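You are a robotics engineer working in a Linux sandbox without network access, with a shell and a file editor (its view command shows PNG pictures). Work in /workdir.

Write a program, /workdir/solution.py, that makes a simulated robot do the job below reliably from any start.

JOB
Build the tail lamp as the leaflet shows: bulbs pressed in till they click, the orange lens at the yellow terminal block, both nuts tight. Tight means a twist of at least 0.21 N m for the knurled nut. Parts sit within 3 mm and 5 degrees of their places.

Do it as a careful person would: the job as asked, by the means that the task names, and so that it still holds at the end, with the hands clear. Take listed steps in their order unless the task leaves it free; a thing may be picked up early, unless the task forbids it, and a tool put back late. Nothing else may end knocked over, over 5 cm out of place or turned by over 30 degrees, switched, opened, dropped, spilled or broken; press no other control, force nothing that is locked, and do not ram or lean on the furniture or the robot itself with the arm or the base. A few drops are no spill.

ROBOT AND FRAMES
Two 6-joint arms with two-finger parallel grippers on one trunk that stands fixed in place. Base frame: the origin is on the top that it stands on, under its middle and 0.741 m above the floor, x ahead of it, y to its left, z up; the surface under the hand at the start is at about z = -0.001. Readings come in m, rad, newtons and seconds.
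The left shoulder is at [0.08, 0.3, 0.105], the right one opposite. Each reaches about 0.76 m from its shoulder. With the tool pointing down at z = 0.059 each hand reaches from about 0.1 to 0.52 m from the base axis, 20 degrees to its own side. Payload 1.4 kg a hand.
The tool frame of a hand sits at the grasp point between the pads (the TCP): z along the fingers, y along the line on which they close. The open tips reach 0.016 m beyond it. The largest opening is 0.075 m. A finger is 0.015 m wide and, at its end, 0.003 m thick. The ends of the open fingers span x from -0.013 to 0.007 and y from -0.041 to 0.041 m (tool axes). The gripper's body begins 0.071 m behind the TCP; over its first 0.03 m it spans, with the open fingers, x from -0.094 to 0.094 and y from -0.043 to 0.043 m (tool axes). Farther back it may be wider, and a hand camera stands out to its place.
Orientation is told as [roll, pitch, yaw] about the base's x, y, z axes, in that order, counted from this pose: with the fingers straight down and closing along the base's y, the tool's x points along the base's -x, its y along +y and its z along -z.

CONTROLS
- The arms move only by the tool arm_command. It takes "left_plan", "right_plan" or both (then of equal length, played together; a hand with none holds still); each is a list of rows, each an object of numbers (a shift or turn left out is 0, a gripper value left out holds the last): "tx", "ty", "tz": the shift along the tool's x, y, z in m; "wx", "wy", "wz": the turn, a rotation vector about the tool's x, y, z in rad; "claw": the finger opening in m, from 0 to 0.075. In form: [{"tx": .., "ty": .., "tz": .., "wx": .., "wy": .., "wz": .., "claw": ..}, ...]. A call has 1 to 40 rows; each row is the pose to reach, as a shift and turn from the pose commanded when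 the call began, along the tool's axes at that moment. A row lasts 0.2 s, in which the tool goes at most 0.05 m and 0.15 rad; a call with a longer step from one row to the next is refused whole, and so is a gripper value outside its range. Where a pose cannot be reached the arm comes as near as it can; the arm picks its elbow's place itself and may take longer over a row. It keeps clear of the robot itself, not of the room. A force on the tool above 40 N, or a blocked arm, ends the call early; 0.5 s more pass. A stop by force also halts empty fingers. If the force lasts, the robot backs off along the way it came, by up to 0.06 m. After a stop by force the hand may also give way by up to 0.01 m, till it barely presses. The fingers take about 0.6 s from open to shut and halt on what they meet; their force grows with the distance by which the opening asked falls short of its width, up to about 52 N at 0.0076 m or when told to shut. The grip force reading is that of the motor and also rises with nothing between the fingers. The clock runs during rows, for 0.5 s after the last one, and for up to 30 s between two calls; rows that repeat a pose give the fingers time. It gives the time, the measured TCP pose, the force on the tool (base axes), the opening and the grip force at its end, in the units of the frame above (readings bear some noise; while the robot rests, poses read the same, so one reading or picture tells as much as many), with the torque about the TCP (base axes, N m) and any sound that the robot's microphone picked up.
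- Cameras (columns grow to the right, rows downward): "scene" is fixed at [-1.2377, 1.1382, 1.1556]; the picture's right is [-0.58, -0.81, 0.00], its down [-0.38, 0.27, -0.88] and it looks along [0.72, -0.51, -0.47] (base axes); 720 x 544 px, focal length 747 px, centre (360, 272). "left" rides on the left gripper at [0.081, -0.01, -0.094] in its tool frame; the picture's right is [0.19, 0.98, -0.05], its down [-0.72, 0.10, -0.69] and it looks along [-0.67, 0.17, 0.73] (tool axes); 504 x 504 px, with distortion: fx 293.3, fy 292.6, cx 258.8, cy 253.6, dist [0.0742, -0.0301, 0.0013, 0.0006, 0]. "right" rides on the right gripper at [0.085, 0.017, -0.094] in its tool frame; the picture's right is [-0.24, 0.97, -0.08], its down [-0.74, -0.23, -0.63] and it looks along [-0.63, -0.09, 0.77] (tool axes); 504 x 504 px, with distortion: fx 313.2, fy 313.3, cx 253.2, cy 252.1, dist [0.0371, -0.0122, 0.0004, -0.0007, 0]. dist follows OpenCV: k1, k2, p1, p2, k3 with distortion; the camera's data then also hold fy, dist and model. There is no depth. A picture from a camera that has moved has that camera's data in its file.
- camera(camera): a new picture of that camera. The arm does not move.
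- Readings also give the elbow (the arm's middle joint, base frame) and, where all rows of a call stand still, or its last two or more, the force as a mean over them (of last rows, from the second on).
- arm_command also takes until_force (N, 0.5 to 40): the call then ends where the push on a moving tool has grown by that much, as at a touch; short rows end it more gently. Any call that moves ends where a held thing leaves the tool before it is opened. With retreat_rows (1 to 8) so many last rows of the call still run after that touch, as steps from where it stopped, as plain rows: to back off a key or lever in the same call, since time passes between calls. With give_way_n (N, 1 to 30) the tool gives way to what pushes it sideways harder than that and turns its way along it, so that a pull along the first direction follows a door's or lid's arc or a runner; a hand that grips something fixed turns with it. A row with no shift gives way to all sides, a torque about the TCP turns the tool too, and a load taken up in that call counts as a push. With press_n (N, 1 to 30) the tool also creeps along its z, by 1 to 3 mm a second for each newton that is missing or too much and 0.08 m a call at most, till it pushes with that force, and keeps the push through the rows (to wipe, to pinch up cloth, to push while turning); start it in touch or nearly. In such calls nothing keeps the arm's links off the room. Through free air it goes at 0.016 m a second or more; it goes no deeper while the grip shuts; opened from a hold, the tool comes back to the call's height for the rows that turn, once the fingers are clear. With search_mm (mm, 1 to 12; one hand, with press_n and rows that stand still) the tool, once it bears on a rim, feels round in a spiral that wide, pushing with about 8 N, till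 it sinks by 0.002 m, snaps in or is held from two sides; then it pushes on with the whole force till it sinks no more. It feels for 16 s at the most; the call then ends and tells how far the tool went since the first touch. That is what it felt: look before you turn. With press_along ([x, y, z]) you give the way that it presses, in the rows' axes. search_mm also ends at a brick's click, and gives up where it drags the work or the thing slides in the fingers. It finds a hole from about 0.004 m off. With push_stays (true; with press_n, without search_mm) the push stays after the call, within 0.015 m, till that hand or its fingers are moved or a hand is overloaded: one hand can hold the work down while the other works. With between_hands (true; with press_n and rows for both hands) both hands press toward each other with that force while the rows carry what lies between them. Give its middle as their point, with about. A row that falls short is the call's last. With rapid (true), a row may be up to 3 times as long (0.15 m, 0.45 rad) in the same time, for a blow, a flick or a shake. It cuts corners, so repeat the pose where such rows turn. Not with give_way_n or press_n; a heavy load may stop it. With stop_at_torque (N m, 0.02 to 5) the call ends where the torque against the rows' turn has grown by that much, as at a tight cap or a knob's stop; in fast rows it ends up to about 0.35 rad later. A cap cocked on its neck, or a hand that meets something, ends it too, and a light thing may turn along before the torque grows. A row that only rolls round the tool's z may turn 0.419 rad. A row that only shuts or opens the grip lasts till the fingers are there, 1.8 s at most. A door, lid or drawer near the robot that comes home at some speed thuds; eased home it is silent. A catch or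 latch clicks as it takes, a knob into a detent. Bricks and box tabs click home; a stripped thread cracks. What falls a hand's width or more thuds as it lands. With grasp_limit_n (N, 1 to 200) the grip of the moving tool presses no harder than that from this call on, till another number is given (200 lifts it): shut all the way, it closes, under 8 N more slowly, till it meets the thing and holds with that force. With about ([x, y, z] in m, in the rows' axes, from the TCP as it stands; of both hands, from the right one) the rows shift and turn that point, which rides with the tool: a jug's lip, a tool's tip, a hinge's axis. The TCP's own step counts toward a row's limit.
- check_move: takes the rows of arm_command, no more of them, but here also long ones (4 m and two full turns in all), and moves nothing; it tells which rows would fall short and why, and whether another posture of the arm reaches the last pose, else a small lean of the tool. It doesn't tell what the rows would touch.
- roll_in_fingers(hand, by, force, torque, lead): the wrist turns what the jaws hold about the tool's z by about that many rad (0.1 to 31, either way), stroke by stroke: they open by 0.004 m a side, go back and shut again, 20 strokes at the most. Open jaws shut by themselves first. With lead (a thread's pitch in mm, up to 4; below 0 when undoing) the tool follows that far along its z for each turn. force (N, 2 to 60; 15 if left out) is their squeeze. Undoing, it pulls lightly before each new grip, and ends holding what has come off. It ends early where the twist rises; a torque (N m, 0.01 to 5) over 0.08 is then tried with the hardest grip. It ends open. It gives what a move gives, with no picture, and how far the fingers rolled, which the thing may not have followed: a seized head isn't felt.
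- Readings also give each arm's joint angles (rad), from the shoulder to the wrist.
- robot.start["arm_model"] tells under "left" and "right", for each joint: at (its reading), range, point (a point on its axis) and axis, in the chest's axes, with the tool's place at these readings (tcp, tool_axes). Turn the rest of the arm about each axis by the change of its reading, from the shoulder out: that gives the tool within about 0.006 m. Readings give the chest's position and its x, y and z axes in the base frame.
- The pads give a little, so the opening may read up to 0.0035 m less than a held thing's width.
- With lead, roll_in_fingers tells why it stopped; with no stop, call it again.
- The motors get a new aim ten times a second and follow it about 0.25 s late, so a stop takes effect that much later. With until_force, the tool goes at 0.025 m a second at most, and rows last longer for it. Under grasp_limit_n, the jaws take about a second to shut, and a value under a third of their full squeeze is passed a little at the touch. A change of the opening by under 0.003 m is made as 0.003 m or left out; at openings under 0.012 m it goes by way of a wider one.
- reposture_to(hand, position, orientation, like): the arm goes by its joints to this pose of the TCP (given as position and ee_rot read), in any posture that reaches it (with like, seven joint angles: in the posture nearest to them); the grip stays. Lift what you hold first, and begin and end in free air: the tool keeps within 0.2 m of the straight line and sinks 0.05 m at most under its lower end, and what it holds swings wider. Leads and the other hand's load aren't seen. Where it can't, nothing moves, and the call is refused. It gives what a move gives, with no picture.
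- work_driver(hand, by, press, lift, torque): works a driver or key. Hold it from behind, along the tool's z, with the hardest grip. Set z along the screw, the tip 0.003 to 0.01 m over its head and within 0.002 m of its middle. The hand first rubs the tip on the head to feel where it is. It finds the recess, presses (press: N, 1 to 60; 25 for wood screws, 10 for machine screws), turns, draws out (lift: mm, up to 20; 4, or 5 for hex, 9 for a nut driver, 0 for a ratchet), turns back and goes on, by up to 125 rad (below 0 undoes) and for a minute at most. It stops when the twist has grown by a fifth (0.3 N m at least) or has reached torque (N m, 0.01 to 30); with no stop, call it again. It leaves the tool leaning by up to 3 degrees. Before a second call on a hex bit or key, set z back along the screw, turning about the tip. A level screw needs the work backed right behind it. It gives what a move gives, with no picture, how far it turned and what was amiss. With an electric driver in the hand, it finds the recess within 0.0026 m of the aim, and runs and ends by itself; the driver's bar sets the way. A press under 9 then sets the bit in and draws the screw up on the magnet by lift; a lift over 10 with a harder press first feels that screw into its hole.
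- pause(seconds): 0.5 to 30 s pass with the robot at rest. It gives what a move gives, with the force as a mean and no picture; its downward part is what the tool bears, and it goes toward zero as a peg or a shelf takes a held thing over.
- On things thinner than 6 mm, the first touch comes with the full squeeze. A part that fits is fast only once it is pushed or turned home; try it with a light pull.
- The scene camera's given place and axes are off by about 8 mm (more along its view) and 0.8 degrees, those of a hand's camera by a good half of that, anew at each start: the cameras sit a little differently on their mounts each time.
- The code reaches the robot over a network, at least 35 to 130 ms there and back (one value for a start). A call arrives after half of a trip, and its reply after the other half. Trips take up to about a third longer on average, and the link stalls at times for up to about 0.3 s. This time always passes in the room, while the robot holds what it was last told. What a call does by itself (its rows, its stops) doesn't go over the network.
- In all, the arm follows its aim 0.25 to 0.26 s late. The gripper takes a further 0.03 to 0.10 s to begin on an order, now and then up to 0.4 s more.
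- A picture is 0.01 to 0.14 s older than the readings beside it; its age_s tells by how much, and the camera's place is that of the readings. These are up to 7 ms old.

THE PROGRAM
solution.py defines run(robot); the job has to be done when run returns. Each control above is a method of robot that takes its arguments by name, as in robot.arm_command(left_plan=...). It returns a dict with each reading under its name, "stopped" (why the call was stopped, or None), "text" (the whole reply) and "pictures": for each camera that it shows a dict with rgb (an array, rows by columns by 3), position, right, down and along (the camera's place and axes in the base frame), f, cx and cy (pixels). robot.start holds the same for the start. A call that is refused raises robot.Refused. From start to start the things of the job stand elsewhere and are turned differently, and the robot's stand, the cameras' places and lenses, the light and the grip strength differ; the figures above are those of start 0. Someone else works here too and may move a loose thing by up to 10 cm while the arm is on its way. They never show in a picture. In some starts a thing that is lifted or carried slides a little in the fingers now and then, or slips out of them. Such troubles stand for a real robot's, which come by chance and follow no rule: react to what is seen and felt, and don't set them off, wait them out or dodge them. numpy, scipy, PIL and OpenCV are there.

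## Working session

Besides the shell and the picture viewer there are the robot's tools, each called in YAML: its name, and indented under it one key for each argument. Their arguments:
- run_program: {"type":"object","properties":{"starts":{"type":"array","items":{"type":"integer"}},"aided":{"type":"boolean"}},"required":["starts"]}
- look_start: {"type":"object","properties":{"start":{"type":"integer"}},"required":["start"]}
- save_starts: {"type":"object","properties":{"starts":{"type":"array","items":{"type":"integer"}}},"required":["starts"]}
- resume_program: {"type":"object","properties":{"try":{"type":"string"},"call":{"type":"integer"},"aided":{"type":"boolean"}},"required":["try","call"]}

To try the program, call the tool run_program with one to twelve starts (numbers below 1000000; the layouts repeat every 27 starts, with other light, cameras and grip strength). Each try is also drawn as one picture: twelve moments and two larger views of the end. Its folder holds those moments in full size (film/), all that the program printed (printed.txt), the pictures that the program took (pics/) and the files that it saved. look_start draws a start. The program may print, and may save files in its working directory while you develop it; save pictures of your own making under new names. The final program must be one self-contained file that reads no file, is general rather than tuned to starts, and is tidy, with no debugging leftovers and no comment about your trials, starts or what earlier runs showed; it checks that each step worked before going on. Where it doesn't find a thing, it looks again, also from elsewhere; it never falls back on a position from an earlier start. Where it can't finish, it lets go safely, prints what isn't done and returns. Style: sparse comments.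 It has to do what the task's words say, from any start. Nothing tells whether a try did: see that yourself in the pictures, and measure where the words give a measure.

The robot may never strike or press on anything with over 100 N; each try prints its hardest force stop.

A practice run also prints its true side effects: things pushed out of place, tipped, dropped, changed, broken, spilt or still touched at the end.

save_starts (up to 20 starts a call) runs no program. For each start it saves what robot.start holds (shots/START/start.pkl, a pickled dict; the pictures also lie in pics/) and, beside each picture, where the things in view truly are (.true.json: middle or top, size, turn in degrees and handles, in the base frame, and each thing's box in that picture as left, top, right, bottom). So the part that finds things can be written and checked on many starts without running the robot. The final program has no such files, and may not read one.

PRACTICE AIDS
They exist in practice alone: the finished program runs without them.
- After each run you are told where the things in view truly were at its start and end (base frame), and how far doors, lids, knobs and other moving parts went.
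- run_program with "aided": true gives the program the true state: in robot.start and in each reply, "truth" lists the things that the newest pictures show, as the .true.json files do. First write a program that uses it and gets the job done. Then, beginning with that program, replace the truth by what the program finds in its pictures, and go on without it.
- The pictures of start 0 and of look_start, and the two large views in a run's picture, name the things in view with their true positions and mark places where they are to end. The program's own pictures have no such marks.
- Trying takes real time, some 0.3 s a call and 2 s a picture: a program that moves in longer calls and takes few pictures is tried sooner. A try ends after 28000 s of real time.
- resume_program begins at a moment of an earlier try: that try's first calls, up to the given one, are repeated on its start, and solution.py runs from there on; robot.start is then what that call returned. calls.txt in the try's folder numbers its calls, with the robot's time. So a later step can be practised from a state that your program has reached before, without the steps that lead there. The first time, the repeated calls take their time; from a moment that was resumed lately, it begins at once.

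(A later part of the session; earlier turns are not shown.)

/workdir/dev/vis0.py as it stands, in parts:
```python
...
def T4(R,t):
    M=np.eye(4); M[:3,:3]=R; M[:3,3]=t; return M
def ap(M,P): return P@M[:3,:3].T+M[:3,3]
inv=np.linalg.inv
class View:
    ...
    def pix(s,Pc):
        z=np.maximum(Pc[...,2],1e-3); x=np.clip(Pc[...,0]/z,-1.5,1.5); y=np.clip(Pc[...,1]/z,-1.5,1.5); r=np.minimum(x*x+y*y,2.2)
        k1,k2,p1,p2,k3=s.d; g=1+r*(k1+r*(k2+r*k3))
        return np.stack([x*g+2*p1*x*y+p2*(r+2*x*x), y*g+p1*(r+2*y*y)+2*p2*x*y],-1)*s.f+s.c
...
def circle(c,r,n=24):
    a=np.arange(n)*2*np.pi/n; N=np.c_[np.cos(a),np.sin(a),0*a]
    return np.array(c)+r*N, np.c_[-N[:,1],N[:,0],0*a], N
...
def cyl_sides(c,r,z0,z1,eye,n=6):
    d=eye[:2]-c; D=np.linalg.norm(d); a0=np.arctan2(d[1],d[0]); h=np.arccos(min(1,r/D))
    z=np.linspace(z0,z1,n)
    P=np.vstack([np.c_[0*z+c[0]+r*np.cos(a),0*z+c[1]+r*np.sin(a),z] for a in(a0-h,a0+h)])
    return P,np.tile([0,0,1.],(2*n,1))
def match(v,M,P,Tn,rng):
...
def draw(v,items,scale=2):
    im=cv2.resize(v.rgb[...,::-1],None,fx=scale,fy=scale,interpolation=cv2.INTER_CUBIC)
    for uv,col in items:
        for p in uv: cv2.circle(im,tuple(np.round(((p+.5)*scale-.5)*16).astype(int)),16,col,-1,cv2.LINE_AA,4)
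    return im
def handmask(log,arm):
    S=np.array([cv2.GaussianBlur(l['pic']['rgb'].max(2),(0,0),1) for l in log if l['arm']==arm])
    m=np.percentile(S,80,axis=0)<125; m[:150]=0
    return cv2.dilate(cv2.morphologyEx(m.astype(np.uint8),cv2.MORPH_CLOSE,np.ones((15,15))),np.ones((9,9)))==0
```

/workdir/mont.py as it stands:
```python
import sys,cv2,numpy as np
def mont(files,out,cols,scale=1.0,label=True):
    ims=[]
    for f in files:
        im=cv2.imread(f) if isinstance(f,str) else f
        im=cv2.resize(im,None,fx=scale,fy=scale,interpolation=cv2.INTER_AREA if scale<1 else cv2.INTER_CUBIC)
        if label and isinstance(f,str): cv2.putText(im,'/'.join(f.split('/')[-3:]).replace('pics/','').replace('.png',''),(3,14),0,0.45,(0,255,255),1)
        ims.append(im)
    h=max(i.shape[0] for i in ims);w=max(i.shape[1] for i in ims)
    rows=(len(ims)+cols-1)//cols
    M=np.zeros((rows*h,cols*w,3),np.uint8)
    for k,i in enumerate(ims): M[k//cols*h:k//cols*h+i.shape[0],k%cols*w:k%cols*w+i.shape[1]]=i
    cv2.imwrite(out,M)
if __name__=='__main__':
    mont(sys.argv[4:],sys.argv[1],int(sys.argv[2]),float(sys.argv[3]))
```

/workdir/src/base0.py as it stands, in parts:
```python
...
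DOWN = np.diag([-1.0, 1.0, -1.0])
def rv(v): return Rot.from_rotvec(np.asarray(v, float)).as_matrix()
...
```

View /workdir/v/a.png

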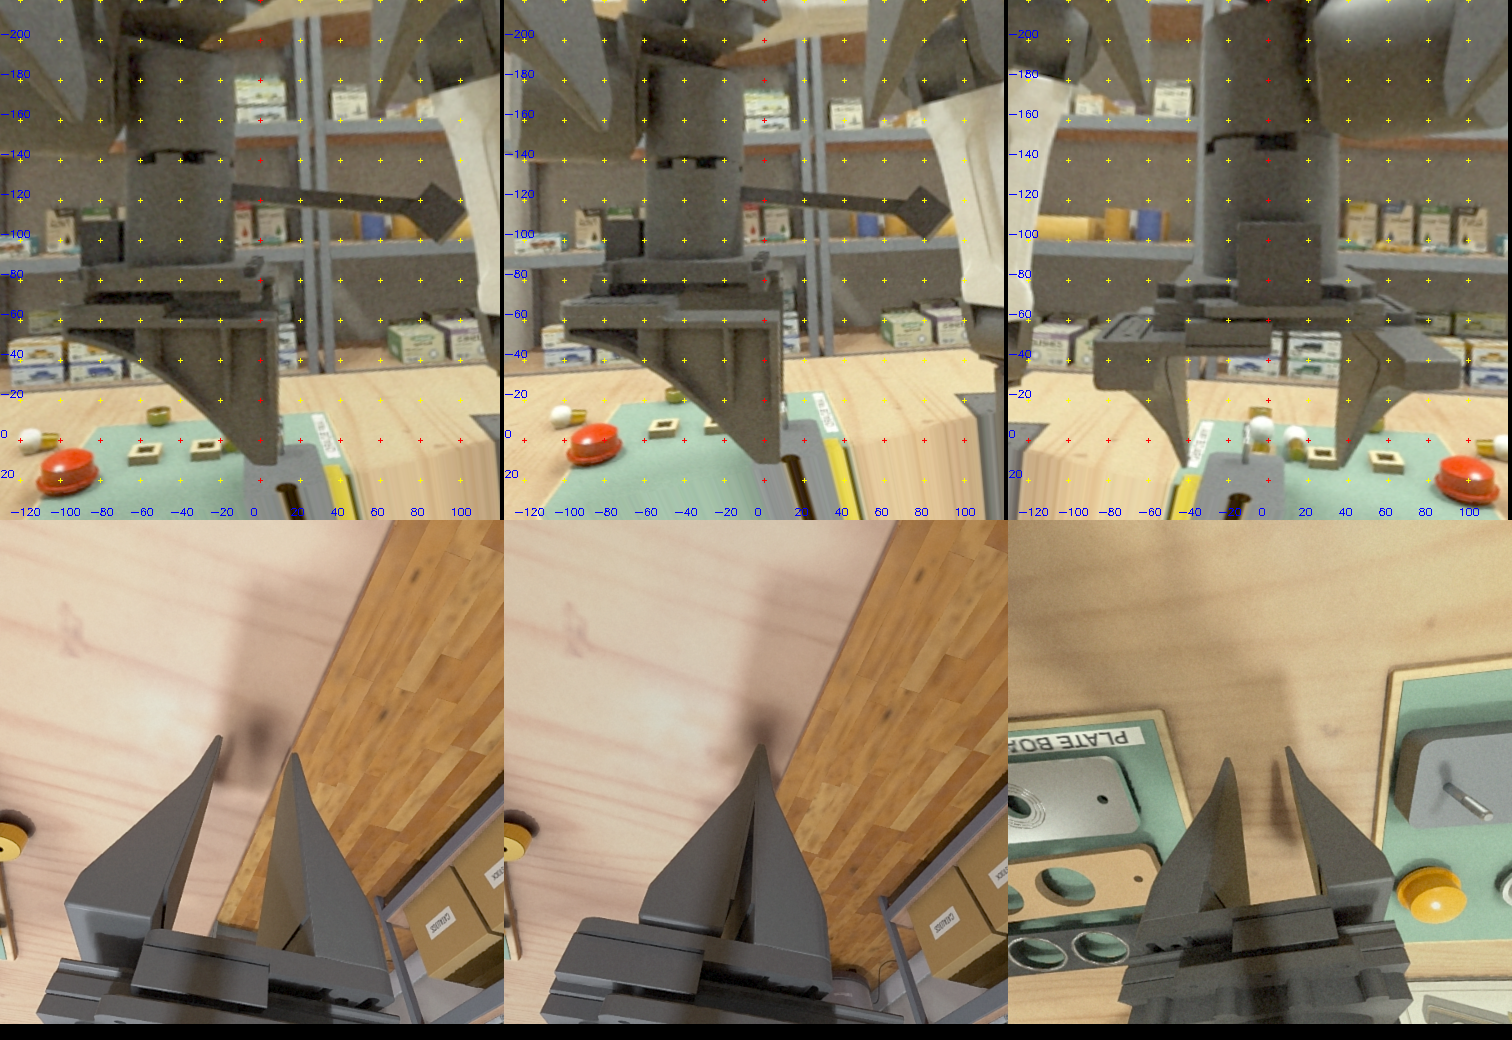

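```bash
cd /workdir
cat > dev/t6.py <<'E'
from vis0 import *
import json
from scipy.optimize import least_squares
rel={}
for st in range(27):
    th={}
    for c in ['scene','left','right']:
        for t in json.load(open(f'/workdir/shots/{st}/pics/000_{c}.true.json'))['things']: th[(t['name'],tuple(t['centre']))]=t
    b=[t for t in th.values() if t['name']=='lamp board'][0]; s=b['size'][0]/.42
    B=T4(rv([0,0,np.radians(b['yaw'])]),b['centre'][:2]+[b['foot_top_z'][0]])
    for t in th.values():
        c=ap(inv(B),np.array(t['centre']))
        n=t['name'].split()[-1] if 'board' not in t['name'] else t['name']
        if n=='bulb' and t['tilt']==0: n='bulb_up'
        if n=='leaflet': c[1]-=.13*s+.0965
        elif n in('bulb_up','housing'): c/=s
        rel.setdefault(n,[]).append(np.r_[c*1e3,(t['yaw']-b['yaw']+90)%180-90,(t['foot_top_z'][0]-b['foot_top_z'][0])*1e3])
for n,v in rel.items(): print(n,len(v),np.min(v,0).round(0),np.max(v,0).round(0))
print(np.array(rel['bulb_up'])[:,:2].round(0).tolist())
def sil(c,r,rz,eye,n=24):
    S=np.array([r,r,rz]); e=(eye-c)/S; D=np.linalg.norm(e); u=np.cross(e,[0,0,1.]); u/=np.linalg.norm(u); w=np.cross(e/D,u)
    a=np.arange(n)*2*np.pi/n; k=np.sqrt(1-1/D**2)
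    return c+S*(e/D**2+k*(np.cos(a)[:,None]*u+np.sin(a)[:,None]*w)),S*(-np.sin(a)[:,None]*u+np.cos(a)[:,None]*w)/r
def near(c,eye): return ((eye-c[0])*c[2]).sum(1)>0.3*np.linalg.norm(eye[:2])
def lens(g,e):
    rf,z0,z1,r,z2,rz,rd,zd=g
    a=circle([0,0,z0],rf);b=circle([0,0,z1],rf);c=circle([0,0,z1],r);d=circle([0,0,z2],r);s_=sil(np.array([0,0,zd]),rd,rz,e);cs=cyl_sides(np.zeros(2),r,z1+.004,z2-.001,e,3)
    return [a,b,c,d,s_,cs],[near(a,e),near(b,e),near(c,e),near(d,e),s_[0][:,2]>z2+.001,np.ones(6,bool)]
def nut(g,e):
    r,h,rh=g
    a=circle([0,0,0],r)
    return [a,circle([0,0,h],r),circle([0,0,h],rh,10),cyl_sides(np.zeros(2),r,.002,h-.002,e,3)],[near(a,e),np.ones(24,bool),np.ones(10,bool),np.ones(6,bool)]
def bulb(g,e):
    r,rz,zc,rb=g
    s_=sil(np.array([0,0,zc]),r,rz,e); a=circle([0,0,0],rb)
    return [s_,cyl_sides(np.zeros(2),rb,.001,.013,e,6),a],[s_[0][:,2]>zc-.006,np.ones(12,bool),near(a,e)|(e[2]<0)]
ims=[]
for st,name,k,fn,g0 in [(5,'orange lens',0,lens,[24.5,5,8,20.5,21,7,20.5,21]),(1,'red lens',0,lens,[24.5,5,8,20.5,21,7,20.5,21]),(1,'knurled nut',0,nut,[13,16,3]),(5,'push-in bulb',1,bulb,[11,11,25.5,7])]:
    D=pickle.load(open(f'/workdir/runs/005_start{st}/log.pkl','rb')); log=D['log']; K=pickle.load(open(f'cal{st}.pkl','rb')); s=K['s']
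    t=([t for t in D['start']['truth'] if t['name']==name]+[dict(centre=[.388,.03,.022],size=[0,0,.028],tilt=0)])[k]
    mask=handmask(log,'left'); V=[]
    for i,C in zip(K['idx'][:36],K['C']):
        v=View(log[i]['pic']); v.T=C; v.mask=mask; u=v.pix(ap(inv(C),np.array(t['centre'])))
        if u.min()>20 and u.max()<484 and mask[int(u[1]),int(u[0])]: V.append(v)
    best=None
    for yaw in (np.arange(0,6.28,.5) if t['tilt'] else [0]):
        R=rv([0,0,yaw])@rv([0,np.radians(t['tilt']),0]); x=np.r_[np.array(t['centre'])-R[:,2]*t['size'][2]/2,0,0,np.array(g0)*1e-3]; x0=x.copy()
        def pts(x,v):
            M=inv(v.T)@T4(R@rv([x[3],x[4],0]),x[:3]); p,vis=fn(x[5:],inv(M)[:3,3]/s)
            return M,np.vstack([a[0] for a in p])*s,np.vstack([a[1] for a in p]),np.concatenate(vis)
        for rng in(4,3,2,1.5,1.5):
            mt=[match(v,*(m:=pts(x,v))[:3],rng)+(m[3],) for v in V]
            pw=np.r_[100,100,1e2 if t['tilt'] else 1e5,[1 if t['tilt'] else 1e4]*2,[300]*len(g0)]
            if not t['tilt']: x0[2]=K['H'][2,3]
            f=lambda x:np.r_[np.concatenate([w*vis*((v.pix(ap(*pts(x,v)[:2]))-uv)*n).sum(1) for v,(uv,n,w,vis) in zip(V,mt)]),np.tile((x-x0)*pw/10,100)]
            if not t['tilt']: x[2]=x0[2]
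            r=least_squares(f,x,loss='cauchy',f_scale=max(.3,rng/5),max_nfev=6,x_scale=np.r_[[.001]*3,.05,.05,[.001]*len(g0)]); x=r.x
        ww=np.concatenate([m[2]*m[3] for m in mt]); sc=(ww*np.exp(-(r.fun[:len(ww)]/.5)**2)).sum()
        if best is None or sc>best[0]: best=(sc,x,R)
    _,x,R=best
    print(name,len(V),(x*1e3).round(1),np.degrees(np.arccos((R@rv([x[3],x[4],0]))[2,2])).round(1))
    for v in sorted(V,key=lambda v:np.linalg.norm(v.T[:3,3]-x[:3]))[:6]:
        M,P,_,vis=pts(x,v); uv=v.pix(ap(M,P[vis])); im=draw(v,[(uv,(255,0,0))],2.5); ims.append(cv2.getRectSubPix(im,(250,220),tuple(uv.mean(0)*2.5)))
mont(ims,'/workdir/v/a.png',6)
E
cd dev; OMP_NUM_THREADS=1 python3 t6.py
```

```text
housing 27 [ 69. -74.  35.   0.   7.] [ 71. -72.  36.   0.   9.]
plate 27 [504. -84.  19.   0.  17.] [506. -66.  21.   0.  19.]
gasket 27 [502.  -2.  20.  -3.  17.] [510.   9.  22.   4.  19.]
bezel 27 [489.  75.  18. -15.   6.] [518. 106.  23.   4.  19.]
lens 76 [-80.   5.  17. -89.  -4.] [198. 139.  24.  89.   9.]
bulb_up 23 [-135.  -79.   25.  -79.    7.] [-87.   8.  27.  86.   9.]
bulb 45 [-166.  -63.    9.  -87.   -8.] [-44. 181.  19.  80.   4.]
nut 43 [-223. -103.    7.  -87.   -2.] [-130.  140.   17.   86.    9.]
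lamp board 27 [-0. -0.  7.  0.  0.] [0. 0. 9. 0. 0.]
plate board 27 [504.  -4.   8.   0.   0.] [506.   4.  10.   0.   0.]
leaflet 27 [139.  50. 132.  -2.   0.] [251.  78. 133.   3.   0.]
pickup board 2 [ 202.   14. -237.    0. -245.] [ 239.   23. -237.    1. -245.]
[[-111.0, -54.0], [-111.0, 1.0], [-110.0, -54.0], [-110.0, 0.0], [-111.0, -54.0], [-110.0, -54.0], [-110.0, 0.0], [-135.0, -66.0], [-110.0, 1.0], [-110.0, -54.0], [-110.0, -54.0], [-110.0, -55.0], [-105.0, -35.0], [-110.0, -55.0], [-87.0, 8.0], [-119.0, -79.0], [-109.0, -23.0], [-98.0, -33.0], [-89.0, 1.0], [-109.0, 0.0], [-109.0, -0.0], [-134.0, -60.0], [-112.0, -22.0]]
orange lens 32 [389.2  30.1   8.   -0.    0.   24.6   6.8   8.8  20.3  21.4   6.2  20.3  19.9] 0.0
red lens 22 [360.2 230.9   2.    0.    0.   23.9   6.    6.   20.   21.2   7.   20.7  19.7] 0.0
knurled nut 9 [321.3 371.8   2.   -0.    0.   12.4  16.4   2.8] 0.0
push-in bulb 15 [348.  306.6  15.9 -42.8 -12.3  10.4  11.6  27.3   7.5] 79.3
```

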